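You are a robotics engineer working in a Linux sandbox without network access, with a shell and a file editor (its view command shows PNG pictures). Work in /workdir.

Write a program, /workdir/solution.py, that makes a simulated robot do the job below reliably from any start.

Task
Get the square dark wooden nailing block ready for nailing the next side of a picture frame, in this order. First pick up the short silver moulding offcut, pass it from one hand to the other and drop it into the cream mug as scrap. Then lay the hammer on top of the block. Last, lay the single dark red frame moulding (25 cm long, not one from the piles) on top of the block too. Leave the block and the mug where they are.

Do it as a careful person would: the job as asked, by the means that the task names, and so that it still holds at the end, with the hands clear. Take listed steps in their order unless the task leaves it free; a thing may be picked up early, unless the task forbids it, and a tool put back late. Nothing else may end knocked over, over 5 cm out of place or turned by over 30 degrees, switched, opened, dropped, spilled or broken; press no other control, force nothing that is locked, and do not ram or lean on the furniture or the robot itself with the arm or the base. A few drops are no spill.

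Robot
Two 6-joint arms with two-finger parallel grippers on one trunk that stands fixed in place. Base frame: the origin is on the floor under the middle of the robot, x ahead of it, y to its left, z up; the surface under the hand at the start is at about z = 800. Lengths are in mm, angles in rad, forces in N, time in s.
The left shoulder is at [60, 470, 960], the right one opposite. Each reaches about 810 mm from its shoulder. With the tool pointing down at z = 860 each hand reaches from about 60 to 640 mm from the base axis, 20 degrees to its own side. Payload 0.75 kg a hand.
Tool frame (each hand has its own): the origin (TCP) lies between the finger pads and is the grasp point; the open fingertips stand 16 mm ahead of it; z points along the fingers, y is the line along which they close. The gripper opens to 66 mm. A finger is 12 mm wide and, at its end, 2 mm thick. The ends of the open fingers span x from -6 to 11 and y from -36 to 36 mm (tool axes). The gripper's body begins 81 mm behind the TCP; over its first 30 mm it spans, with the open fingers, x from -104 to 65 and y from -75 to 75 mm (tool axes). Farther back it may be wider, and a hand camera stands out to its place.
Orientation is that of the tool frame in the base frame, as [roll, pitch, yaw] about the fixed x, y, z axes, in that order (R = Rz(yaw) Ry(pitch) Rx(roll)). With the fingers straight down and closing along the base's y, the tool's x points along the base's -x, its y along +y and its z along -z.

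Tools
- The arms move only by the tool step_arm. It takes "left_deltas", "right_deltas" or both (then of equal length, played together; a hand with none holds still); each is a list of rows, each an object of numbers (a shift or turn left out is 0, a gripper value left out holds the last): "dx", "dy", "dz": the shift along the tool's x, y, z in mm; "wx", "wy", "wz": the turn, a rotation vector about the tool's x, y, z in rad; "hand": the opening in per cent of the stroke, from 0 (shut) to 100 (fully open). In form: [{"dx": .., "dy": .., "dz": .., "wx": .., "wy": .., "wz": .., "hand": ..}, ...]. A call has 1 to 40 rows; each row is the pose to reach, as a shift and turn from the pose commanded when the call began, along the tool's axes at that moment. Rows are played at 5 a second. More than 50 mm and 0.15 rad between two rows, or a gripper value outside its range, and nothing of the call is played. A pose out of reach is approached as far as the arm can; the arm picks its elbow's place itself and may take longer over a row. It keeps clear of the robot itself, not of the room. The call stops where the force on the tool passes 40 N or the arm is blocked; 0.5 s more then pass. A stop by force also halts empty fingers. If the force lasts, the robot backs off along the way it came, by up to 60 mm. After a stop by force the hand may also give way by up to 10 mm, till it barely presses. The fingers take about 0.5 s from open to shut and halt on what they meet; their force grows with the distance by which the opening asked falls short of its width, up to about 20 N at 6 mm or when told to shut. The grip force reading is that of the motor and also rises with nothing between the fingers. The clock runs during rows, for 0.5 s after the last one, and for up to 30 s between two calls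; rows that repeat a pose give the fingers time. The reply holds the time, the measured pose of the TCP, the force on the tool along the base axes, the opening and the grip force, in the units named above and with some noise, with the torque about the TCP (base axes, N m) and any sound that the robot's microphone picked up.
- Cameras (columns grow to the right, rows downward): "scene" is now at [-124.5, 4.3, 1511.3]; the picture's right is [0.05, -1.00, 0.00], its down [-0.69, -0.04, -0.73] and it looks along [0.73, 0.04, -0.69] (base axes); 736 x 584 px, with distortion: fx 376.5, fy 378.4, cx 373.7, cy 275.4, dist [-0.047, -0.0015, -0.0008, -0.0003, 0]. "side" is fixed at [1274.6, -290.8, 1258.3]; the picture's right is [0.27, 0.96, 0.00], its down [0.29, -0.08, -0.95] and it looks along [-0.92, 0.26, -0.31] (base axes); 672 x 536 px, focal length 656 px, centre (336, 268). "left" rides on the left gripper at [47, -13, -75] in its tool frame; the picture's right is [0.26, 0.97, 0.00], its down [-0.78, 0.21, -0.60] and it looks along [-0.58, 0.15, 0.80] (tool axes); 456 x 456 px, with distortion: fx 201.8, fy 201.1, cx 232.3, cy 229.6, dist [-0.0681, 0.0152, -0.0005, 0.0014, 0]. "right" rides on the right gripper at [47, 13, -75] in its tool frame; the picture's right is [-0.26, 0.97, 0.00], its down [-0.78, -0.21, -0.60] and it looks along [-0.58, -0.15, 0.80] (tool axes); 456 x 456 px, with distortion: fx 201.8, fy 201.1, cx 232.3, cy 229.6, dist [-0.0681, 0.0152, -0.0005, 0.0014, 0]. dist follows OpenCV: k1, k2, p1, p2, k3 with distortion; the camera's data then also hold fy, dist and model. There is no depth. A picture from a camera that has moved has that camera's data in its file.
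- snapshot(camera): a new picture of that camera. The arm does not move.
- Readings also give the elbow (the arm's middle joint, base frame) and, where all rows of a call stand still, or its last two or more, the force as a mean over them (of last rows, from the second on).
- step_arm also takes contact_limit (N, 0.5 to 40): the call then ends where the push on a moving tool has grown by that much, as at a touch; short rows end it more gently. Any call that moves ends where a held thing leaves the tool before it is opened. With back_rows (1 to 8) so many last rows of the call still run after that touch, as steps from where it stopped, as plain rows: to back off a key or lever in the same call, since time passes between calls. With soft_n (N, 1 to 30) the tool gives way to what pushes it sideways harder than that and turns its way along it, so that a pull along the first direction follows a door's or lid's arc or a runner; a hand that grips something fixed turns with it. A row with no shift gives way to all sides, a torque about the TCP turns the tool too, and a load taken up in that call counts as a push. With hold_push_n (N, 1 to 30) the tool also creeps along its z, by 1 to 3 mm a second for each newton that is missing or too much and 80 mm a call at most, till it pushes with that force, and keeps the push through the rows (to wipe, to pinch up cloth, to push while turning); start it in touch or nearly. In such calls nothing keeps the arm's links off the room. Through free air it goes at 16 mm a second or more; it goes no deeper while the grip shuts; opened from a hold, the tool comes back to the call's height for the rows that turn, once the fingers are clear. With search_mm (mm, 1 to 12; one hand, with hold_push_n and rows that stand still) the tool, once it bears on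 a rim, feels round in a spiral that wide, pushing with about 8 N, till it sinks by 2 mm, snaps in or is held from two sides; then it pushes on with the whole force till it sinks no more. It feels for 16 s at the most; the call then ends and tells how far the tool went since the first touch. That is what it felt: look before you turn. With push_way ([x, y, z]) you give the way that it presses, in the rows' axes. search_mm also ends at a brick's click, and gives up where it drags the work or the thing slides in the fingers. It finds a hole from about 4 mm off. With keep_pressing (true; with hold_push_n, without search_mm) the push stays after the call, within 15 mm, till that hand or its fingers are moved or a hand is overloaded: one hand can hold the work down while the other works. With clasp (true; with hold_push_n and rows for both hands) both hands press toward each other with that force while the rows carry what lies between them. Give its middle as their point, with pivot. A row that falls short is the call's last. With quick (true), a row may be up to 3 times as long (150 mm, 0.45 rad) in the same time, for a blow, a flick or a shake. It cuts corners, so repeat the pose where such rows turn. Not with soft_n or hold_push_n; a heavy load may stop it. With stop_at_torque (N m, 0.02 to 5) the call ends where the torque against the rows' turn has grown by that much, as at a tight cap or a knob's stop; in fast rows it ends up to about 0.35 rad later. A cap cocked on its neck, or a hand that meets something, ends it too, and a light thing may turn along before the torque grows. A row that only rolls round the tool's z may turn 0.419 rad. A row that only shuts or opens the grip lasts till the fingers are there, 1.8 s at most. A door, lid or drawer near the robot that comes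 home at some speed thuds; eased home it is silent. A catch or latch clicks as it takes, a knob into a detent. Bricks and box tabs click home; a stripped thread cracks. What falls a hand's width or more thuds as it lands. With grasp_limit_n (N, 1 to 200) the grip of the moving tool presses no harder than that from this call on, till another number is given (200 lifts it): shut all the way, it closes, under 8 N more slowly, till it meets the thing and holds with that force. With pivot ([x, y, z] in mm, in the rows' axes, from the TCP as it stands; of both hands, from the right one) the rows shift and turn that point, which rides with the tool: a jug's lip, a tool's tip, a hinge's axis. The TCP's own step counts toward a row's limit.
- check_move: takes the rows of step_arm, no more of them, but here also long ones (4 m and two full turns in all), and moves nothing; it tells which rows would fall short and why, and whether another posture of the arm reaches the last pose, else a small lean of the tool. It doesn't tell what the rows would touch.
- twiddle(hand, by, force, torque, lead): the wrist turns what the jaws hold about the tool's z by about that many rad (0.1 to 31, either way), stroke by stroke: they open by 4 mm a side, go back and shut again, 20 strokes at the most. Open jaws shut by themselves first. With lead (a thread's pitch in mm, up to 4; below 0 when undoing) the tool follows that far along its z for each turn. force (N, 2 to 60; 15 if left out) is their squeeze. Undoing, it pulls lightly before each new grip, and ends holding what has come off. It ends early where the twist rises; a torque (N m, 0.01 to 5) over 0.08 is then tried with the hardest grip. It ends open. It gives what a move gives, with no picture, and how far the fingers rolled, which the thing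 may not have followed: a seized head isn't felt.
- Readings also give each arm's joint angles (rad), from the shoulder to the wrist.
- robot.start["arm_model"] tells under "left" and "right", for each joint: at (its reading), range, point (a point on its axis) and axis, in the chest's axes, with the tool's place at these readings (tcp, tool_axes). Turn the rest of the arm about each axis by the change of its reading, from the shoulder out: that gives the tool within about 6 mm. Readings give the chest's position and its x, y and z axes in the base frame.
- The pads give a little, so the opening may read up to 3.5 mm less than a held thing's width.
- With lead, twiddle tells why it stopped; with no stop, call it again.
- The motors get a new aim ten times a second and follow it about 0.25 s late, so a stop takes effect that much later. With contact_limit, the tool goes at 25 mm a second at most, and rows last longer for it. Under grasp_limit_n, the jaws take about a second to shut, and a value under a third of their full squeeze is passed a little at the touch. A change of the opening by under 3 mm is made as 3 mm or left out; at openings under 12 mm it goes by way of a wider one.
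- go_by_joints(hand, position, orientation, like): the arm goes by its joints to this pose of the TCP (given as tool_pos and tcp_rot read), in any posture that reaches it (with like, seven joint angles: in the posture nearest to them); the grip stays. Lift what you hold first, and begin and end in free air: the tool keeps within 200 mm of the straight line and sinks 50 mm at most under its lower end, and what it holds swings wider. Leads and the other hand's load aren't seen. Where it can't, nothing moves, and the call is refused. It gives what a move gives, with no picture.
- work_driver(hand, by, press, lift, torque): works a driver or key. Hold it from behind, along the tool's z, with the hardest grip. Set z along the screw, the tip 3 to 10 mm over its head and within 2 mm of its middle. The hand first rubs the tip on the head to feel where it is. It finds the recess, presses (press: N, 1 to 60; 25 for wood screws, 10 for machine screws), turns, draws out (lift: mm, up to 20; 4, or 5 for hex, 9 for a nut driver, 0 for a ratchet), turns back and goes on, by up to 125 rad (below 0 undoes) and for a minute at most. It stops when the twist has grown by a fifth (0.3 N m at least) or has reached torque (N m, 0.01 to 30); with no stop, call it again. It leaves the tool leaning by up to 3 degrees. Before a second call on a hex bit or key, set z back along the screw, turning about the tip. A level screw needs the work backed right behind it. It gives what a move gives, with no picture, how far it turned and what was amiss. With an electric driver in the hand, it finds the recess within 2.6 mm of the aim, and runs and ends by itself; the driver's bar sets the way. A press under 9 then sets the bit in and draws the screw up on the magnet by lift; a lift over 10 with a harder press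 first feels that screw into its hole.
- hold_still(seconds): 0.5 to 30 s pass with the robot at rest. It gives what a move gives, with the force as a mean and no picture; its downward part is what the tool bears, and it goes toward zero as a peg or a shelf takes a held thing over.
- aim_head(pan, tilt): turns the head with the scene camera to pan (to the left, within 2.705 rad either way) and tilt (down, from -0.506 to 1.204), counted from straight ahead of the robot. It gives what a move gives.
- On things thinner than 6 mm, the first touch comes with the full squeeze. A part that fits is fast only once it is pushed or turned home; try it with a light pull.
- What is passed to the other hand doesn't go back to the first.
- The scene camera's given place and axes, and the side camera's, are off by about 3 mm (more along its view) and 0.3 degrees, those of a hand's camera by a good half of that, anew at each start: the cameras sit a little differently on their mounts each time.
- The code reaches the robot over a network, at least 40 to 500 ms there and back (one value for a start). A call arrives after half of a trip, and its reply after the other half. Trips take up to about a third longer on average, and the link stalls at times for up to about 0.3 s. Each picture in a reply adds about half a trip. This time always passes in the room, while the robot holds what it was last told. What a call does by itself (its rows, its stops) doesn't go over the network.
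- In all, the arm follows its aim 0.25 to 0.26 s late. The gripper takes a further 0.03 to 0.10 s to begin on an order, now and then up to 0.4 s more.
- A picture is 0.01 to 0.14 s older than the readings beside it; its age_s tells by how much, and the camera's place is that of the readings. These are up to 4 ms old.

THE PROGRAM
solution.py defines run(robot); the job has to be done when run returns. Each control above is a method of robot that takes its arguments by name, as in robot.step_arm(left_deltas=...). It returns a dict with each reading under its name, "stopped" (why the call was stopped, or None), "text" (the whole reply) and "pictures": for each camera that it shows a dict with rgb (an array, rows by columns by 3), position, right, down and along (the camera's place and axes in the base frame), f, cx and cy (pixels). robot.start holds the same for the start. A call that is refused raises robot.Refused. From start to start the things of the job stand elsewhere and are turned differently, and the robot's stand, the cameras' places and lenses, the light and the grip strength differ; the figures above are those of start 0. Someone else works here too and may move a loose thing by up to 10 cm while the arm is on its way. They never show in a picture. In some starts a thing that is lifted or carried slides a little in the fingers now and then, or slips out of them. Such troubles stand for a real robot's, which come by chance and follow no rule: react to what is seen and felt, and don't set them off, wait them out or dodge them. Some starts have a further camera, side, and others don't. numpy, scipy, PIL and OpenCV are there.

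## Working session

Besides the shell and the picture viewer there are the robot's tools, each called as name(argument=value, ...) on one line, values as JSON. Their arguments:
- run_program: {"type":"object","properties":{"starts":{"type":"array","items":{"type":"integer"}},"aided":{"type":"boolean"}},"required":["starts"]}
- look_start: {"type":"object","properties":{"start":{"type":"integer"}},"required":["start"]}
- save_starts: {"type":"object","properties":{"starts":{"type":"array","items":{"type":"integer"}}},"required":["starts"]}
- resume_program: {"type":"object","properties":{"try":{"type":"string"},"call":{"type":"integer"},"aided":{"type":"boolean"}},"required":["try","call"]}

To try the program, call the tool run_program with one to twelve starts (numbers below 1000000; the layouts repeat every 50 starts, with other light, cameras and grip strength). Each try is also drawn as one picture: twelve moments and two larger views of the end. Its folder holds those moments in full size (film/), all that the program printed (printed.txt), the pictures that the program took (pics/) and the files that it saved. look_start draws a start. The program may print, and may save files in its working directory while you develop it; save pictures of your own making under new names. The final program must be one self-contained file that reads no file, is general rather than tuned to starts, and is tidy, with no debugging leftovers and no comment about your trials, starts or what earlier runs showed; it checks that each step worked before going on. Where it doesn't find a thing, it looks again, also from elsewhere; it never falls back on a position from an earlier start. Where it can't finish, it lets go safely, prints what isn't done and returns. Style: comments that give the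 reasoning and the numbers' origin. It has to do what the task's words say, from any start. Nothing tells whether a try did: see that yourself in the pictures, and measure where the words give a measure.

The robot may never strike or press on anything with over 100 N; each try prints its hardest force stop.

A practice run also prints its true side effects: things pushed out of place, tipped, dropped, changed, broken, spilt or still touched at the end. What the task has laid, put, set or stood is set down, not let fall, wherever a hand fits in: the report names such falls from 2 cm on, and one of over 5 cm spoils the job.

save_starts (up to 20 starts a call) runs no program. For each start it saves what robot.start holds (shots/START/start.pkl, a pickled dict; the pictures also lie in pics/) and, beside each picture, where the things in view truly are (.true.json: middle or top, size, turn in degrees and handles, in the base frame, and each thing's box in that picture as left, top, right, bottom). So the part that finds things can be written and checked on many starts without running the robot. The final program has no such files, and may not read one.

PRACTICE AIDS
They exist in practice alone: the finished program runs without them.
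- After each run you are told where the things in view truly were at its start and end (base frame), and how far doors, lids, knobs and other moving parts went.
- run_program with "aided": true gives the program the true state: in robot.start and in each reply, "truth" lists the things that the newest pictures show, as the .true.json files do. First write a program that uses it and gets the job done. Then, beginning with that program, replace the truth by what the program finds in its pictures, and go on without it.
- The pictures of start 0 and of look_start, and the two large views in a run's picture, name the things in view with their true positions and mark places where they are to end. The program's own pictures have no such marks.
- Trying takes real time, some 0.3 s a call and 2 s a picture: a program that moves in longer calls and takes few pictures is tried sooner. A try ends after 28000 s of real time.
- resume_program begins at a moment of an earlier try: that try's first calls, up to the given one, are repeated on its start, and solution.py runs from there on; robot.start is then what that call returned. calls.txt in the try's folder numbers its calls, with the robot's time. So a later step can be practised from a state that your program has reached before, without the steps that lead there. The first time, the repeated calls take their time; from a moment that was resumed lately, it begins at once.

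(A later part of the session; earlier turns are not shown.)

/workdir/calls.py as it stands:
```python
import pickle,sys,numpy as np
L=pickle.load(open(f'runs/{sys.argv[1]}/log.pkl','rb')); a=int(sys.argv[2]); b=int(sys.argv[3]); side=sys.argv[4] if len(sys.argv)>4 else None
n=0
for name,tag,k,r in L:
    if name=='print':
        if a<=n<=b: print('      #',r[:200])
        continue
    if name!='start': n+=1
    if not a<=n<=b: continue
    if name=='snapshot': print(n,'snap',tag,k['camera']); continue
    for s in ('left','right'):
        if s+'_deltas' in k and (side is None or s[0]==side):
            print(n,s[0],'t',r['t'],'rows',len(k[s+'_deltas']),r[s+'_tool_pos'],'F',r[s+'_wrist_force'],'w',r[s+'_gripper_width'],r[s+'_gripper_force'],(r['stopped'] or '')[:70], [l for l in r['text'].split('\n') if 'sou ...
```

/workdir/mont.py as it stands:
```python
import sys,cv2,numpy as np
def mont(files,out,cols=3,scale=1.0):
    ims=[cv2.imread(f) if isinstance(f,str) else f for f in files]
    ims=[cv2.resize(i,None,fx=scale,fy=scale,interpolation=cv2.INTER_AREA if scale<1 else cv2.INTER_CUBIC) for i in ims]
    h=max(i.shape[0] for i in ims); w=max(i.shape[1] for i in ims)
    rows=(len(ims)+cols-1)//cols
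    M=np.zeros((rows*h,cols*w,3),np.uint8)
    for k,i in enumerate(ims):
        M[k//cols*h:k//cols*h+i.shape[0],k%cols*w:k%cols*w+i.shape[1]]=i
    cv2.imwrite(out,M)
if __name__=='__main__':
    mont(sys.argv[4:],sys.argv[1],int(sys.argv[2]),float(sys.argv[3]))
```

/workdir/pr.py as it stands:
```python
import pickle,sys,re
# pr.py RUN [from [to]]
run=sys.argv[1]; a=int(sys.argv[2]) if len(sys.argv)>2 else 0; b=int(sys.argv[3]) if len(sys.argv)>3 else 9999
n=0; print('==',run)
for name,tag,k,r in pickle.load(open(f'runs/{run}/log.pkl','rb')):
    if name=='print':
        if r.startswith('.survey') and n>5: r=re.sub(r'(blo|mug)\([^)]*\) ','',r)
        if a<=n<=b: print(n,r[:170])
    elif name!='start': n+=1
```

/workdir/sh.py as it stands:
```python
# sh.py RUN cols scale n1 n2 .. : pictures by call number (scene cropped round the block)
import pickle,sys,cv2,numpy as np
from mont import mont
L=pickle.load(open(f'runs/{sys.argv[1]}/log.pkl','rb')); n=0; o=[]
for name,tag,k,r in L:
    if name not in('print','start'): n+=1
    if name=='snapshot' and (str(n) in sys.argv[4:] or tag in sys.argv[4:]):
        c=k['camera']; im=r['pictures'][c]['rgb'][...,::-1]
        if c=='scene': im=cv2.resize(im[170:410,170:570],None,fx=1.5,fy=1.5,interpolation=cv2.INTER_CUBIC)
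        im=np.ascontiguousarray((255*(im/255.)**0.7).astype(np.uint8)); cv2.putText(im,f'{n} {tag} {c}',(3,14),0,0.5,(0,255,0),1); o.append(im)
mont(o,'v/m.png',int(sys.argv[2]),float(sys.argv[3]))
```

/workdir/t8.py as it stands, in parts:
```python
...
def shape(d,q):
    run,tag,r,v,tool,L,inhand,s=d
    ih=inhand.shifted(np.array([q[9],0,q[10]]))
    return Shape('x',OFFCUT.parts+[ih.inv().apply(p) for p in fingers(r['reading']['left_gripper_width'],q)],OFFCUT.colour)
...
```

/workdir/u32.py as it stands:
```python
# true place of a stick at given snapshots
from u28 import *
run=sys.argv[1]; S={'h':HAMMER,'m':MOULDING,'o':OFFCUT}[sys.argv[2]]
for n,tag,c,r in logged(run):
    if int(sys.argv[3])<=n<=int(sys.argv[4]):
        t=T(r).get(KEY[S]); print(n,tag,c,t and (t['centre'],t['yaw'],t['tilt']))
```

```bash
cd /workdir; python pr.py 019_start52 88 190 | cut -c1-150 | grep -v "^[0-9]* .pick\|Setback"; python pr.py 019_start60 20 58 | cut -c1-150 | grep -v "^[0-9]* .pick\|Setback"; python pr.py 019_start66 20 50 | cut -c1-150| grep -v "^[0-9]* .pick\|Setback"; python u32.py 019_start52 m 90 180 | grep survey;  python u32.py 019_start60 h 22 50 | grep survey; python u32.py 019_start66 h 22 50 | grep survey
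```

```text
== 019_start52
89 .carry setback []
94 .survey sil(-3 1 0 y1 r0|t0) ham(2 8 -0 y6 r0|t0) red(2 3 0 y-0 r0|t0) q0.89/1.0 q1.00/1.0 q1.00/0.6 q0.73/0.7 q0.99/1.0 mug False
96 .look red(-3 5 0 y-3 r0|t0) q0.97/0.9
98 .look red(6 3 0 y-3 r0|t0) q0.95/0.8
100 .look red(19 2 0 y-3 r0|t0) q0.94/0.8
103 !! come_down ['stops so far: 1, the hardest at 46 N', 'stopped in row 2 (left hand): the force on the tool passed its limit at 46 N (the readings 
107 .survey sil(-3 1 0 y1 r0|t0) ham(1 5 -0 y5 r0|t0) red(2 4 0 y-0 r0|t0) q0.89/1.0 q1.00/1.0 q1.00/0.6 q0.74/0.7 q0.99/1.0 mug False
109 .look red(-6 6 0 y-2 r0|t0) q0.91/0.7
111 .look red(-4 5 0 y-3 r0|t0) q0.89/0.7
113 .look red(17 3 0 y-3 r0|t0) q0.98/0.7
116 !! come_down ['stops so far: 2, the hardest at 53 N', 'stopped in row 2 (left hand): the force on the tool passed its limit at 53 N (the readings 
120 .survey sil(-3 1 0 y1 r0|t0) ham(1 6 -0 y4 r0|t0) red(1 6 6 y0 r90|t0) q0.89/1.0 q1.00/1.0 q0.87/1.0 q0.72/0.7 q0.99/1.0 mug False
122 .look red(16 -4 6 y-9 r90|t0) q0.63/0.7
124 .look red(-5 -12 6 y-2 r90|t0) q0.88/0.6
126 .look red(27 1 6 y-2 r90|t0) q0.88/0.7
130 .survey sil(-3 1 0 y1 r0|t0) ham(1 6 -0 y5 r0|t0) red(1 6 6 y0 r90|t0) q0.88/1.0 q1.00/1.0 q0.86/0.9 q0.72/0.7 q0.99/1.0 mug False
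132 .look red(-4 -8 6 y-1 r90|t0) q0.73/0.5
134 .look red(44 3 6 y-1 r90|t0) q0.86/0.7
138 .survey sil(-3 1 0 y1 r0|t0) ham(1 6 -0 y4 r0|t0) red(-4 6 6 y0 r90|t0) q0.89/1.0 q1.00/1.0 q0.86/0.9 q0.73/0.7 q0.99/1.0 mug False
140 .look red(20 -1 6 y-3 r90|t0) q0.89/1.0
142 .look red(-25 1 6 y-3 r90|t0) q0.94/0.7
147 .look red(-9 -1 6 y-3 r90|t0) q0.94/0.7
150 !! come_down ['stops so far: 3, the hardest at 53 N', 'stopped in row 2 (left hand): the force on the tool passed its limit at 44 N (the readings 
154 .survey sil(-3 1 0 y1 r0|t0) ham(1 6 -0 y5 r0|t0) red(1 6 6 y0 r90|t0) q0.89/1.0 q1.00/1.0 q0.86/1.0 q0.70/0.7 q0.99/1.0 mug False
156 .look red(-24 3 6 y-3 r90|t0) q0.97/0.7
158 .look red(-19 7 6 y-5 r90|t0) q0.84/0.7
161 .look red(27 1 0 y-3 r0|t0) q0.91/0.8
164 !! come_down ['stops so far: 4, the hardest at 53 N', 'stopped in row 2 (left hand): the force on the tool passed its limit at 40 N (the readings 
168 .survey sil(-3 1 0 y1 r0|t0) ham(2 5 -0 y4 r0|t0) red(-4 6 6 y0 r90|t0) q0.89/1.0 q1.00/1.0 q0.86/1.0 q0.75/0.7 q0.99/1.0 mug False
170 .look red(16 -6 6 y-2 r90|t0) q0.86/0.4
172 .look red(18 6 6 y-1 r90|t0) q0.90/0.5
174 .look red(44 6 0 y-1 r0|t0) q0.93/0.6
179 .look red(40 7 0 y-2 r0|t0) q0.93/0.6
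183 .sink True left 40 xy [ 3. -2.] Fz 8.2
187 .sink True left 21 xy [ 1. -0.] Fz 2.4
== 019_start60
21 .carry setback []
26 .survey sil(7 -6 0 y-2 r0|t0) ham(-4 1 -8 y-2 r0|t23) red(11 -3 0 y-0 r0|t0) q0.85/1.0 q1.00/1.0 q1.00/1.0 q0.85/0.9 q1.00/1.0 mug False
28 .look_at_stick setback ['q0.54/0.4']
31 .survey sil(8 -6 0 y-2 r0|t0) ham(-2 1 -8 y-2 r0|t23) red(11 -3 0 y-0 r0|t0) q0.85/1.0 q1.00/1.0 q1.00/1.0 q0.85/0.9 q1.00/1.0 mug False
33 .look ham(-5 0 -8 y0 r180|t23) q0.66/0.5
35 .look_at_stick setback ['q0.56/0.5']
39 .survey sil(7 -6 0 y-2 r0|t0) ham(-4 1 -8 y-2 r0|t23) red(11 -3 0 y-0 r0|t0) q0.85/1.0 q1.00/1.0 q1.00/1.0 q0.86/0.9 q1.00/1.0 mug False
41 .look_at_stick setback ['q0.54/0.4']
44 .survey sil(7 -6 0 y-2 r0|t0) ham(-4 1 -8 y-2 r0|t23) red(11 -3 0 y-0 r0|t0) q0.85/1.0 q1.00/1.0 q1.00/1.0 q0.85/0.9 q1.00/1.0 mug False
46 .look ham(-7 -0 -8 y-0 r180|t23) q0.66/0.5
48 .look ham(14 -2 -8 y-2 r180|t23) q0.61/0.5
53 .look ham(6 -2 -8 y-1 r180|t23) q0.76/0.4
58 .sink True left 21 xy [0. 0.] Fz 4.9
== 019_start66
20 .carry setback []
25 .survey sil(6 -2 0 y-1 r0|t0) ham(5 -4 -0 y0 r0|t0) red(5 7 0 y1 r0|t0) q0.91/1.0 q1.00/1.0 q0.99/1.0 q0.98/0.9 q0.98/1.0 mug False
27 .look ham(-2 -0 -0 y-2 r0|t0) q0.68/0.5
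29 .look_at_stick setback ['q0.54/0.5']
33 .survey sil(5 -2 0 y-1 r0|t0) ham(5 -4 -0 y0 r0|t0) red(5 7 0 y1 r0|t0) q0.92/1.0 q1.00/1.0 q0.99/1.0 q0.97/0.9 q0.98/1.0 mug False
35 .look ham(-1 0 -0 y-2 r0|t0) q0.72/0.5
37 .look_at_stick setback ['q0.55/0.5']
41 .survey sil(6 -2 0 y-1 r0|t0) ham(5 -4 -0 y0 r0|t0) red(5 7 0 y1 r0|t0) q0.92/1.0 q1.00/1.0 q0.99/1.0 q0.97/0.9 q0.98/1.0 mug False
43 .look ham(-4 -1 -0 y-2 r0|t0) q0.74/0.5
45 .look ham(-2 -0 -0 y-2 r0|t0) q0.70/0.5
48 .look ham(16 1 -0 y-3 r0|t0) q0.63/0.5
94 survey scene ([497.0, 180.0, 809.0], -1.0, 0)
107 survey scene ([497.0, 180.0, 809.0], -1.0, 0)
120 survey scene ([497.0, 180.0, 809.0], -1.0, 0)
130 survey scene ([497.0, 180.0, 809.0], -1.0, 0)
138 survey scene ([497.0, 180.0, 809.0], -1.0, 0)
154 survey scene ([497.0, 180.0, 809.0], -1.0, 0)
168 survey scene ([497.0, 180.0, 809.0], -1.0, 0)
26 survey scene ([497.0, -174.0, 818.0], -159.0, 23)
31 survey scene ([497.0, -174.0, 818.0], -159.0, 23)
39 survey scene ([497.0, -174.0, 818.0], -159.0, 23)
44 survey scene ([497.0, -174.0, 818.0], -159.0, 23)
25 survey scene ([492.0, -181.0, 811.0], -117.0, 0)
33 survey scene ([492.0, -181.0, 811.0], -117.0, 0)
41 survey scene ([492.0, -181.0, 811.0], -117.0, 0)
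```

```bash
cd /workdir && python sh.py 019_start52 4 0.8 94 100 113 120; cp v/m.png v/a.png;  python sh.py 019_start60 4 0.8 26 28 35 53; cp v/m.png v/b.png; python sh.py 019_start66 4 0.8 25 27 29 48; cp v/m.png v/c.png;  python -c "
import cv2,numpy as np
a=[cv2.imread(f'v/{c}.png') for c in 'abc']; w=max(x.shape[1] for x in a)
cv2.imwrite('v/m.png',np.vstack([np.pad(x,((0,0),(0,w-x.shape[1]),(0,0))) for x in a]))"; python calls.py 019_start52 99 104 l | cut -c1-100
```

```text
99 l t 187.4 rows 5 [499.8, 183.8, 843.9] F [5.0, -2.6, 4.8] w 57.7 0.0  []
100 snap look_at_stick left
      # .look red(19 2 0 y-3 r0|t0) q0.94/0.8
101 l t 189.2 rows 3 [502.8, 181.2, 842.5] F [5.7, -2.8, 22.3] w 57.1 0.2  []
102 l t 190.3 rows 2 [503.1, 180.9, 842.3] F [-11.8, 10.6, 34.1] w 56.6 0.1  []
103 l t 191.3 rows 2 [503.5, 180.7, 842.7] F [9.9, -6.8, 2.3] w 57.7 0.0 stopped in row 2 (left hand
      # !! come_down ['stops so far: 1, the hardest at 46 N', 'stopped in row 2 (left hand): the for
      # .pick setback ['q0.94/0.8']
      # Setback: stopped in row 2 (left hand): the force on the tool passed its limit at 46 N (the r
104 l t 194.0 rows 10 [501.7, 181.4, 948.1] F [-3.9, 2.3, -10.2] w 57.7 0.0  []
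```

View /workdir/v/m.png

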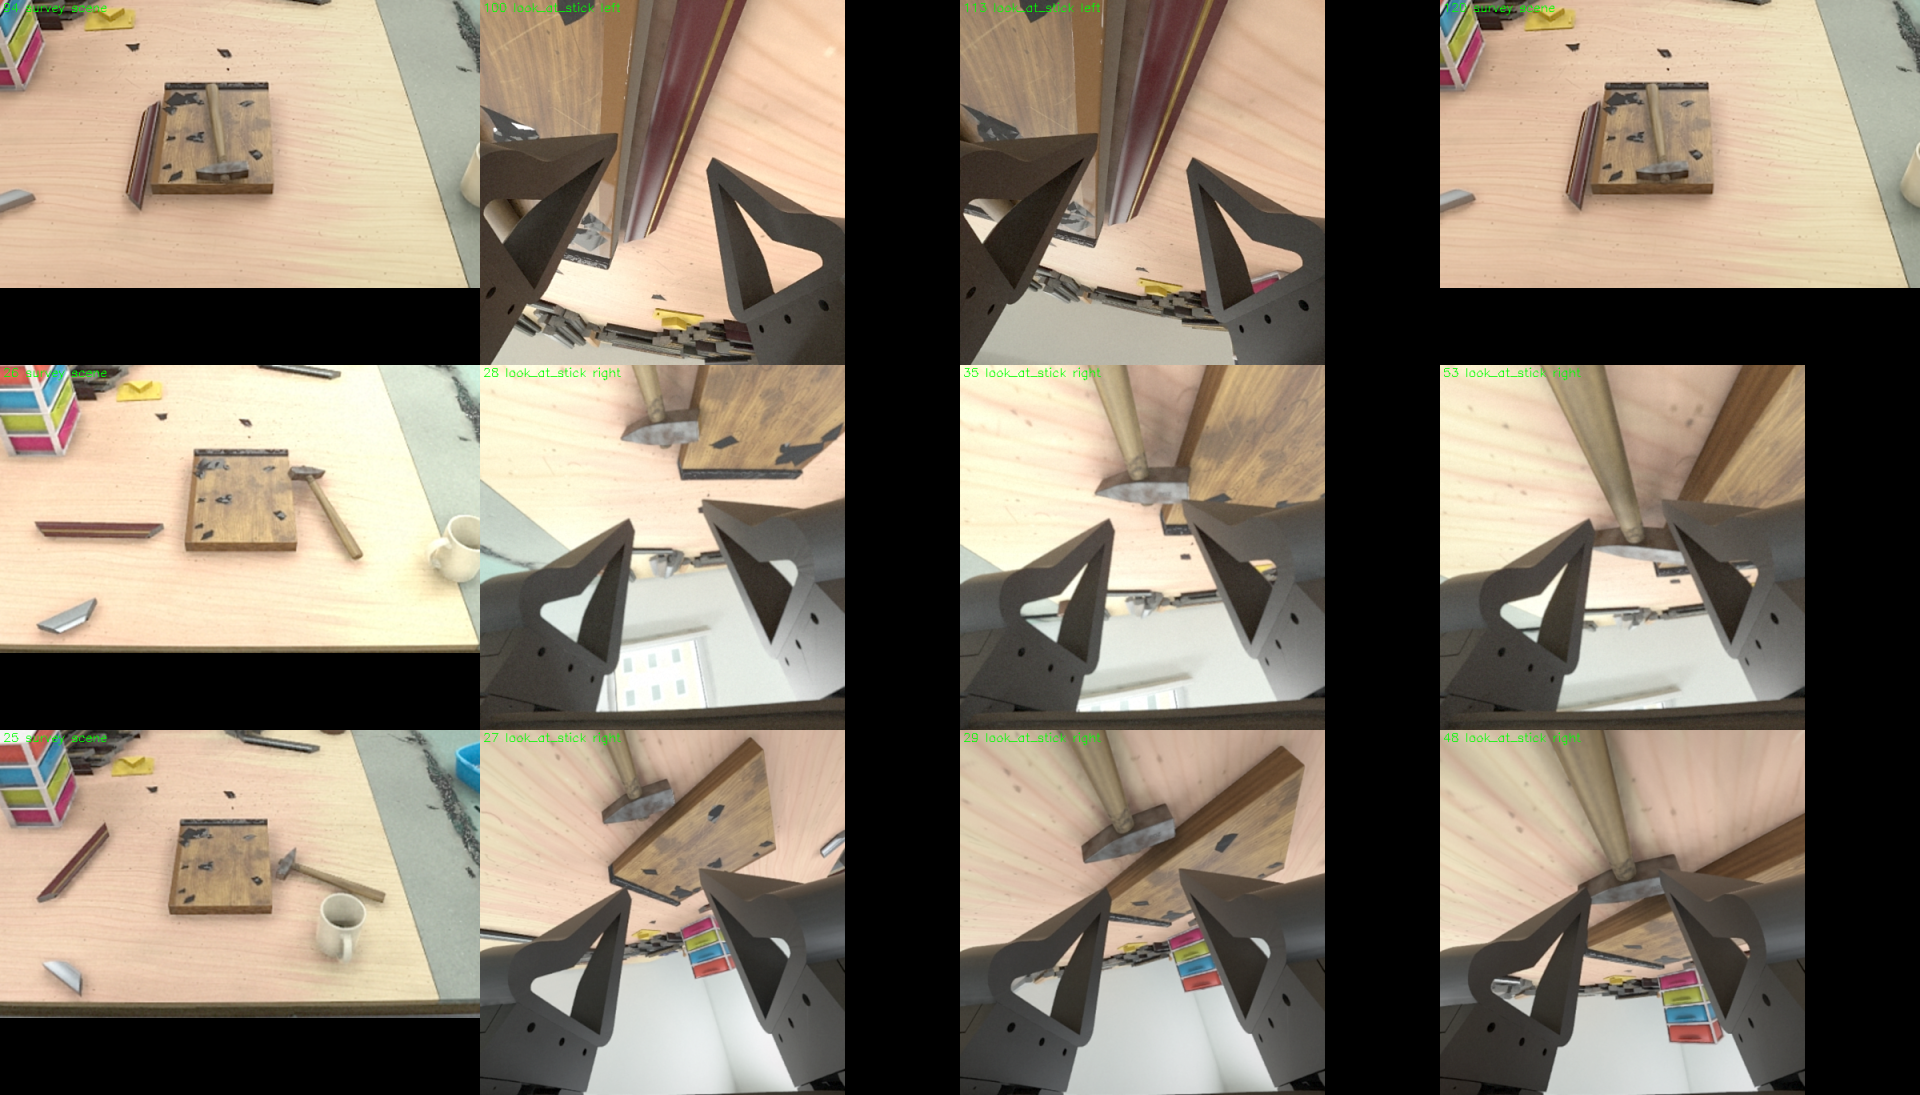

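```bash
cd /workdir && wc -l p/*.py && cat p/a_head.py p/b_things.py
```

```text
  115 p/a_head.py
   93 p/b_things.py
  218 p/c_seeing.py
  168 p/d_bench.py
  211 p/e_arms.py
  158 p/f_plan.py
  408 p/g_job.py
   72 p/z_dev.py
   48 p/zz_faults.py
 1491 total
"""Gets the nailing block ready: the offcut goes from hand to hand into the mug, then the hammer and
the red moulding are laid on the block.

Things are found by fitting their outlines to the scene picture. The hands truly lie a centimetre or two
from where they are read, so every grip, the hand-over and the drop are corrected with the camera of the hand
that does them, and heights are found by touch. Each step is checked and, if need be, done again from
wherever the thing then lies. Lengths are in mm and angles in rad, in the base frame unless said otherwise.
"""
from collections import namedtuple
from itertools import product

import cv2
import numpy as np
from scipy.optimize import linprog
from scipy.spatial import cKDTree
from scipy.spatial.transform import Rotation


class Setback(Exception):
    """A step went wrong and is worth another try."""


class Lost(Exception):
    """A thing shows in no view."""


# ---------------------------------------------------------------------------------------------- geometry

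UP = np.array([0.0, 0.0, 1.0])
FINGERS_DOWN = np.diag([-1.0, 1.0, -1.0])


class Pose:
    """A frame: its origin p and its axes, the columns of R."""

    def __init__(self, p, R):
        self.p, self.R = np.asarray(p, float), R

    def __matmul__(self, other):
        return Pose(self.p + self.R @ other.p, self.R @ other.R)

    def inv(self):
        return Pose(-self.R.T @ self.p, self.R.T)

    def apply(self, points):
        return np.asarray(points, float) @ self.R.T + self.p

    def shifted(self, by):
        return Pose(self.p + by, self.R)

    def raised(self, height):
        return self.shifted(height * UP)

    def backed(self, distance):
        return self.shifted(-distance * self.R[:, 2])

    def turned(self, R, pivot):
        return Pose(pivot + R @ (self.p - pivot), R @ self.R)

    @property
    def yaw(self):
        return np.arctan2(self.R[1, 0], self.R[0, 0])


def turn(axis, angle):
    return Rotation.from_euler(axis, angle).as_matrix()


def spin(vector):
    return Rotation.from_rotvec(vector).as_matrix()


def flat(point, yaw):
    return Pose(point, turn('z', yaw))


def tool_axes(yaw, pitch=0.0, roll=0.0):
    """Fingers down and closing across the heading yaw; pitch swings their tips toward that heading."""
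    return turn('z', yaw) @ turn('x', roll) @ turn('y', -pitch) @ FINGERS_DOWN


def is_level(pose):
    """Whether one of the frame's axes is upright, within 3 degrees."""
    return np.abs(pose.R[2]).max() > np.cos(0.05)


def heading(yaw):
    return np.array([np.cos(yaw), np.sin(yaw), 0.0])


def wrap(angle):
    return (angle + np.pi) % (2 * np.pi) - np.pi


def unit(v):
    return v / np.maximum(np.linalg.norm(v, axis=-1, keepdims=True), 1e-9)


def excess(value, limit):
    return np.maximum(value - limit, 0)


def steps(limit, step):
    """Evenly spaced values from -limit to limit."""
    return step * np.arange(-(limit // step), limit // step + 1)


def box(xs, ys, zs):
    """All combinations of the coordinates: the corners of a box, or a grid."""
    return np.stack(np.meshgrid(xs, ys, zs), -1).reshape(-1, 3).astype(float)


def ring(radius, z, count=24):
    return np.array([radius * heading(a) + z * UP for a in np.linspace(0, 2 * np.pi, count, endpoint=False)])


# ------------------------------------------------------------------------------------------------ things
# Sizes are those of the things themselves, in their own frames.

TABLE = 800.0
BLOCK_HEIGHT, BLOCK_HALF_WIDTH = 30.0, 100.0
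BLOCK_NEAR, BLOCK_FENCE, BLOCK_FAR = -115.0, 118.0, 133.0    # the top's near edge and its fence, 7 mm high
BLOCK_TOP = TABLE + BLOCK_HEIGHT
MUG_RADIUS, MUG_HEIGHT, MUG_HANDLE = 39.0, 95.0, 38.0
MUG_RIM = TABLE + MUG_HEIGHT

# A way to lie still: the roll about the length, the height of the middle, the width that the fingers read.
Rest = namedtuple('Rest', 'roll height width')


class Shape:
    """A thing as convex parts.

    Its colours are weights for log red, green and blue under which it is darker than the table and than the
    block's top. Differences of logarithms do not depend on a camera's brightness or colour cast.
    """

    def __init__(self, name, parts, colour, colour_on_block=None):
        self.name, self.parts = name, parts
        self.colour, self.colour_on_block = np.float32(colour), np.float32(colour_on_block or colour)


class Stick(Shape):
    """A long thing along x that is gripped across, near its balance; spine points stand in for its bulk."""

    def __init__(self, name, parts, colour, colour_on_block, rests, purple=0.0, balance=0.0, bulges=()):
        super().__init__(name, parts, colour, colour_on_block)
        self.rests, self.balance = rests, np.array([balance, 0, 0])
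        self.purple = purple    # its log red and blue less twice its log green, counted from the table's
        self.opening = rests[0].width + 29    # leaves each finger more than the error after a close look
        self.half = max(part[:, 0].max() for part in parts)
        self.spine = np.vstack([box(np.linspace(-1, 1, 17) * (self.half - 5), (-6, 6), (-6, 6)), *bulges])

    def rest(self, pose):
        roll = np.arctan2(pose.R[2, 1], pose.R[2, 2])
        return min(self.rests, key=lambda rest: abs(wrap(rest.roll - roll)))

    def rolled(self, pose, rest):
        """The same place and heading, but lying another way."""
        now = self.rest(pose)
        return Pose(pose.p + (rest.height - now.height) * UP, pose.R @ turn('x', rest.roll - now.roll))


def moulding_parts(length):
    """The body and the lip of a 30 x 18 mm profile; both ends are mitred, so the outer face (-y) is longest."""
    profiles = ([(-15, -9), (-15, 7.5), (-13, 9), (-4, 8.5), (5, 6.5), (9, 5), (9, -9)],
                [(5, -1.5), (5, 6.5), (9, 5), (15, 1.5), (15, -1.5)])
    return [np.array([(end * (length / 2 - 15 - y), y, z) for y, z in profile for end in (-1, 1)])
            for profile in profiles]


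def hammer_parts():
    """The head, with the peen toward +y, and the oval handle."""
    head = np.vstack([box((-110, -89), (-40.5, 15), (-10.5, 10.5)), box((-101, -98), (46.5,), (-10.5, 10.5))])
    ovals = [np.c_[np.full(12, x), ring(1, 0, 12)[:, :2] * radii]
             for x, radii in ((-117, (8, 6.5)), (113, (12, 10)), (117, (9, 7)))]
    return [head, np.vstack(ovals)]


FACE_UP, ON_EDGE, FACE_DOWN = Rest(0.0, 9.0, 29.0), Rest(np.pi / 2, 15.0, 17.0), Rest(np.pi, 9.0, 29.0)
# Silver is less red and bluer than wood, the red moulding is dark in green, and the hammer's handle is darker
# than the table but only less red than the block. The hammer balances just behind its head.
OFFCUT = Stick('silver offcut', moulding_parts(100), (1, 0, -0.7), None, [FACE_UP, ON_EDGE, FACE_DOWN])
HELD_OFFCUT = Shape(OFFCUT.name, OFFCUT.parts, (0.8, 0, -0.2))    # held up, its sides mirror the table's hue
MOULDING = Stick('red moulding', moulding_parts(251), (-0.3, 0.8, 0), None, [FACE_UP, ON_EDGE, FACE_DOWN], 0.35)
HAMMER = Stick('hammer', hammer_parts(), (0, 0, 0.6), (3, -3, 0), [Rest(0.0, 10.5, 17.0), Rest(np.pi, 10.5, 17.0)],
               -0.1, balance=-75.0, bulges=[box((-106, -93), (-38, -20, 20, 42), (0,))])
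# The mug is found by its shaded mouth within the bright rim; the block's origin is the middle of its top.
MUG = Shape('mug', [ring(35.5, 0)], (0, 0, 1))
BLOCK = Shape('block', [box((BLOCK_NEAR, BLOCK_FAR), (-BLOCK_HALF_WIDTH, BLOCK_HALF_WIDTH), (-BLOCK_HEIGHT, 0)),
                        box((BLOCK_FENCE, BLOCK_FAR), (-BLOCK_HALF_WIDTH, BLOCK_HALF_WIDTH), (0, 7))], (0, 0, 0.6))

# A finger in sections: z, least and greatest x, and y outward from its pad, in the tool's frame, as measured in the
# hands' pictures. The second outline is generous and includes the knuckle, to mask a hand's fingers in its own camera.
FINGER = [[(16, -1.5, 8, 0.5, 2.5), (-36, -15, 21, 5, 25.5)], [(-36, -15, 21, 5, 25.5), (-81, -19, 15, 5.5, 29)]]
FINGER_MASK = [[(18, -3, 10, -1, 3), (-45, -15, 19, -1, 29), (-100, -18, 21, -2, 60)],
               [(-32, -14, 19, 14, 60), (-50, -14, 27, 12, 62), (-100, -14, 30, 12, 62)]]


def finger_parts(opening, outlines):
    return [np.vstack([box((x0, x1), side * (opening / 2 + np.array([y0, y1])), (z,)) for z, x0, x1, y0, y1 in sections])
            for sections in outlines for side in (-1, 1)]


def hand_shape(opening):
    """The black fingers and the rail that they run on."""
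    return Shape('hand', finger_parts(opening, FINGER) + [box((-30, 30), (-80, 80), (-81, -131))], (0.3, 0.3, 0.3))
```

```bash
cd /workdir && cat p/c_seeing.py
```

```text
# ------------------------------------------------------------------------------------------------ seeing

def silhouette(part, eye):
    """The corners, edges and outward normals of a convex part's outline as seen from eye."""
    rays = unit(part - eye)
    widest = np.unravel_index(np.argmin(rays @ rays.T), (len(rays), len(rays)))
    ahead = unit(rays[widest[0]] + rays[widest[1]])
    across = np.linalg.svd(ahead[None])[2][1:]
    drawn = 1000 * rays @ across.T / np.maximum(rays @ ahead, 0.01)[:, None]
    corners = part[cv2.convexHull(drawn.astype(np.float32), returnPoints=False).ravel()]
    edges = np.roll(corners, -1, 0) - corners
    normals = unit(np.cross(edges, corners - eye))
    return corners, edges, normals * np.sign(np.sum(normals * (corners - part.mean(axis=0))))


def outline(parts, eye, count):
    """Points and normals on the joint outline of the parts, evenly spread as seen from eye."""
    hulls = [silhouette(part, eye) for part in parts]
    corners, edges, normals = (np.vstack(column) for column in zip(*hulls))
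    ends = np.cumsum(np.linalg.norm(unit(corners + edges - eye) - unit(corners - eye), axis=1))
    places = np.interp((np.arange(count) + 0.5) / count * ends[-1], np.r_[0, ends], np.arange(len(ends) + 1))
    index, share = places.astype(int), places % 1
    near, far = (np.linalg.norm(points - eye, axis=1)[index] for points in (corners, corners + edges))
    share = share * near / (share * near + (1 - share) * far)    # undoes the foreshortening along an edge
    points, normals = corners[index] + share[:, None] * edges[index], normals[index]
    covered = np.any([((points + normals - eye) @ hull[2].T < 0).all(axis=1) for hull in hulls], axis=0)
    return points[~covered], normals[~covered]


def sample(image, pixels):
    return cv2.remap(image, pixels.astype(np.float32), None, cv2.INTER_LINEAR, borderValue=np.nan)


def soften(contrast):
    """Levels contrasts off, so that a whole faint outline beats a few stark edges."""
    return contrast / (np.abs(contrast) + 0.1)


# quality: the share of the outline in view that shows as an edge; seen: the share in view; score ranks fits.
Fit = namedtuple('Fit', 'pose quality seen score')


class View:
    """A picture with its camera, and masks for what is hidden, what is the block's top and what may be a stick."""

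    def __init__(self, picture):
        u, _, vt = np.linalg.svd(np.array([picture['right'], picture['down'], picture['along']], float).T)
        self.pose = Pose(picture['position'], u @ vt)
        self.focal = (picture['f'], picture.get('fy', picture['f']))
        self.centre = (picture['cx'], picture['cy'])
        self.dist = [float(k) for k in picture.get('dist', np.zeros(5))]
        self.log = np.log(cv2.GaussianBlur(picture['rgb'].astype(np.float32), (0, 0), 0.7) + 10)    # +10 tames grain
        self.hidden = np.pad(np.zeros(np.subtract(self.log.shape[:2], 4), bool), 2, constant_values=True)
        self.on_block = np.zeros_like(self.hidden)
        self.likely = self.new_on_block = None

    def pixels(self, points):
        """Projects points given in the camera's frame, with OpenCV's distortion."""
        depth = np.maximum(points[..., 2], 1.0)
        x, y = points[..., 0] / depth, points[..., 1] / depth
        r2 = np.minimum(x * x + y * y, 4.0)    # the polynomial holds only within the picture
        k1, k2, p1, p2, k3 = self.dist
        radial = 1 + r2 * (k1 + r2 * (k2 + r2 * k3)) + 2 * (p1 * y + p2 * x)
        return np.stack([(x * radial + p2 * r2) * self.focal[0] + self.centre[0],
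                         (y * radial + p1 * r2) * self.focal[1] + self.centre[1]], -1)

    def project(self, points):
        return self.pixels((points - self.pose.p) @ self.pose.R)

    def colours(self, points):
        return sample(self.log, self.project(points)[None])[0]

    def colours_on_table(self, points):
        """The colours at those of the points that are neither hidden nor seen against the block."""
        x, y = np.clip(self.project(points).round().astype(int), 0, np.subtract(self.hidden.shape[::-1], 1)).T
        return self.log[y, x][~(self.hidden[y, x] | self.on_block[y, x])]

    def pixel_size(self, point):
        return np.linalg.norm(point - self.pose.p) / self.focal[0]

    def mask(self, parts, pose):
        mask = np.zeros(self.hidden.shape, np.uint8)
        for part in parts:
            corners, edges, _ = silhouette(pose.apply(part), self.pose.p)
            points = corners[:, None] + np.linspace(0, 1, 12, endpoint=False)[:, None] * edges[:, None]
            cv2.fillPoly(mask, [np.clip(self.project(points.reshape(-1, 3)), -4000, 4000).round().astype(np.int32)], 1)
        return mask > 0

    def hide(self, parts, pose):
        self.hidden |= self.mask(parts, pose)

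    def hide_balls(self, centres, radii):
        rows, columns = np.indices(self.hidden.shape)
        for centre, (x, y), radius in zip(centres, self.project(centres), radii):
            self.hidden |= np.hypot(columns - x, rows - y) < radius / self.pixel_size(centre)

    def mark_block(self, block, seam=7.0):
        """Tells the block's top from the table, and hides its sides and fence, whose edges would mislead."""
        inner, outer = BLOCK_HALF_WIDTH - seam, BLOCK_HALF_WIDTH + seam
        self.on_block = self.mask([box((BLOCK_NEAR + seam, BLOCK_FENCE - seam), (-inner, inner), (0,))], block)
        whole = box((BLOCK_NEAR - seam, BLOCK_FAR + seam), (-outer, outer), (-BLOCK_HEIGHT, 7))
        self.hidden |= self.mask([whole], block) & ~self.on_block

    def mark_block_roughly(self, block):
        """The same for a hand's camera, which is too far off its reading to hide the block's sides."""
        self.on_block = self.mask(BLOCK.parts, block)
        self.hidden |= cv2.morphologyEx(np.uint8(self.on_block), cv2.MORPH_GRADIENT, np.ones((3, 3))) > 0

    def compare(self, first, places):
        """A stick can only be where it lay in the first picture or where the picture has changed since.

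        The head comes back to its aim only within a few pixels, so the first picture is shifted into line, and a
        shade counts as new only if no neighbouring pixel had it.
        """
        size, around = self.hidden.shape[::-1], np.ones((5, 5))
        (x, y), _ = cv2.phaseCorrelate(first.log.mean(axis=2), self.log.mean(axis=2), cv2.createHanningWindow(size, cv2.CV_32F))
        before = cv2.warpAffine(first.log, np.float32([[1, 0, x], [0, 1, y]]), size)
        change = np.maximum(self.log - cv2.dilate(before, around), cv2.erode(before, around) - self.log)
        likely = (change.max(axis=2) > 0.08) & ~self.hidden
        for stick, pose in places.items():
            likely |= self.mask(stick.parts, pose)
        self.likely = cv2.dilate(likely.astype(np.float32), np.ones((7, 7)))

    def compare_block(self, first, was, block):
        """Notes how the block's top differs from when it was bare, which takes away its grain and chips."""
        corners = box((BLOCK_NEAR, BLOCK_FAR), (-BLOCK_HALF_WIDTH, BLOCK_HALF_WIDTH), (0,))
        warp = cv2.getPerspectiveTransform(np.float32(first.project(was.apply(corners))),
                                           np.float32(self.project(block.apply(corners))))
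        self.new_on_block = self.log - cv2.warpPerspective(first.log, warp, self.hidden.shape[::-1])

    def is_likely(self, points):
        return np.ones(len(points), bool) if self.likely is None else sample(self.likely, self.project(points)[None])[0] > 0

    def shades(self, shape, blur=0.01):
        """The picture weighted so that the shape is dark; NaN where hidden."""
        on_table, on_block = self.log @ shape.colour, self.log @ shape.colour_on_block
        if shape is HAMMER and self.new_on_block is not None:
            # In glaring light the handle has the block's hue, so any change counts; but only a little, as its
            # shadow is a change too.
            on_block = self.new_on_block @ shape.colour_on_block - 0.35 * np.linalg.norm(self.new_on_block, axis=2)
        on_table, on_block = (cv2.GaussianBlur(shade, (0, 0), blur) for shade in (on_table, on_block))
        return np.where(self.hidden, np.nan, np.where(self.on_block, on_block, on_table)).astype(np.float32)

    def outline(self, shape, pose, count):
        return outline(shape.parts, pose.inv().apply(self.pose.p), count)

    def search(self, shape, poses, shifts, reach, keep=6):
        """Tries each pose at each shift, comparing the shades at reach inside and outside the outline.

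        Returns the best few that differ from each other.
        """
        image = self.shades(shape, 0.4 * reach / self.pixel_size(poses[0].p))
        moves = (shifts @ self.pose.R).astype(np.float32)[:, None]
        found = []
        for pose in poses:
            points, normals = self.outline(shape, pose, 56)
            pairs = (self.pose.inv() @ pose).apply(np.vstack([points - reach * normals, points + reach * normals]))
            inside, outside = np.hsplit(sample(image, self.pixels(moves + pairs.astype(np.float32))), 2)
            scores = np.nan_to_num(soften(outside - inside), nan=0.25).mean(axis=1)    # hidden: neither for nor against
            for _ in range(3):
                best = np.argmax(scores)
                found.append((scores[best], pose.shifted(shifts[best])))
                scores[np.linalg.norm(shifts - shifts[best], axis=1) < 25] = -1
        kept = []
        for _, pose in sorted(found, key=lambda item: -item[0]):
            if all(np.linalg.norm(pose.p - other.p) > 15 or np.trace(pose.R.T @ other.R) < 2.9 for other in kept):
                kept.append(pose)
                if len(kept) == keep:
                    break
        return kept

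    def refine(self, shape, start, spread, reach, anchor=(0, 0, 0)):
        """Draws the outline to the nearest edges within reach, by robust least squares.

        spread is how far the pose may plausibly be off: three shifts, and three turns about the anchor.
        """
        image, pivot, spread = self.shades(shape), start.apply(anchor), np.array(spread, float)
        pixel = self.pixel_size(pivot)

        def posed(change):
            return start.turned(spin(change[3:] * spread[3:]), pivot).shifted(change[:3] * spread[:3])

        def edges(pose, offsets):
            points, normals = self.outline(shape, pose, 200)
            at = self.project(pose.apply(points))
            tangents = np.cross(normals, unit(points - pose.inv().apply(self.pose.p)))
            outward = unit((self.project(pose.apply(points + 0.5 * tangents)) - at)[:, ::-1] * (1, -1))
            outward *= np.sign(np.sum(outward * (self.project(pose.apply(points + 0.5 * normals)) - at), 1))[:, None]
            lines, step = at[:, None] + offsets[:, None] * outward[:, None], 1.3 * outward[:, None]
            return points, at, outward, sample(image, lines + step) - sample(image, lines - step)

        change = np.zeros(6)
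        for span in np.maximum(reach / pixel * np.array([1, 1, 0.7, 0.5, 0.3, 0.2]), 2.0):
            offsets = steps(span, 0.33)
            points, at, outward, contrast = edges(posed(change), offsets)
            strength = soften(np.nan_to_num(contrast) / 2) * (1 - 0.3 * (offsets / span) ** 2)
            gaps = offsets[strength.argmax(axis=1)]
            trust = np.maximum(strength.max(axis=1), 0) * ~np.isnan(contrast[:, len(offsets) // 2])
            slopes = np.array([np.sum((self.project(posed(change + nudge).apply(points)) - at) * outward, 1) / 0.02
                               for nudge in 0.02 * np.eye(6)]).T
            step = np.zeros(6)
            for _ in range(6):
                weights = 0.3 * trust / (1 + ((gaps - slopes @ step) / (0.3 * span)) ** 2)
                step = np.linalg.solve(slopes.T * weights @ slopes + np.eye(6), slopes.T @ (weights * gaps) - change)
            change += step
        contrast = edges(posed(change), np.array([-1, 0, 1]) * max(0.7, 0.6 / pixel))[3].max(axis=1)
        seen, contrast = np.mean(~np.isnan(contrast)), contrast[~np.isnan(contrast)]
        if len(contrast) < 12:
            return Fit(start, 0.0, 0.0, 0.0)
        quality = np.clip(contrast / 0.12, -1, 1).mean()    # a step of 12 % is well above grain and wood figure
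        score = seen * (quality + 0.3 * soften(contrast).mean()) + 0.6 * (1 - seen) - 0.002 * change @ change
        return Fit(posed(change), quality, seen, score)


def best_of(fits):
    return max(fits, key=lambda fit: fit.score)
```

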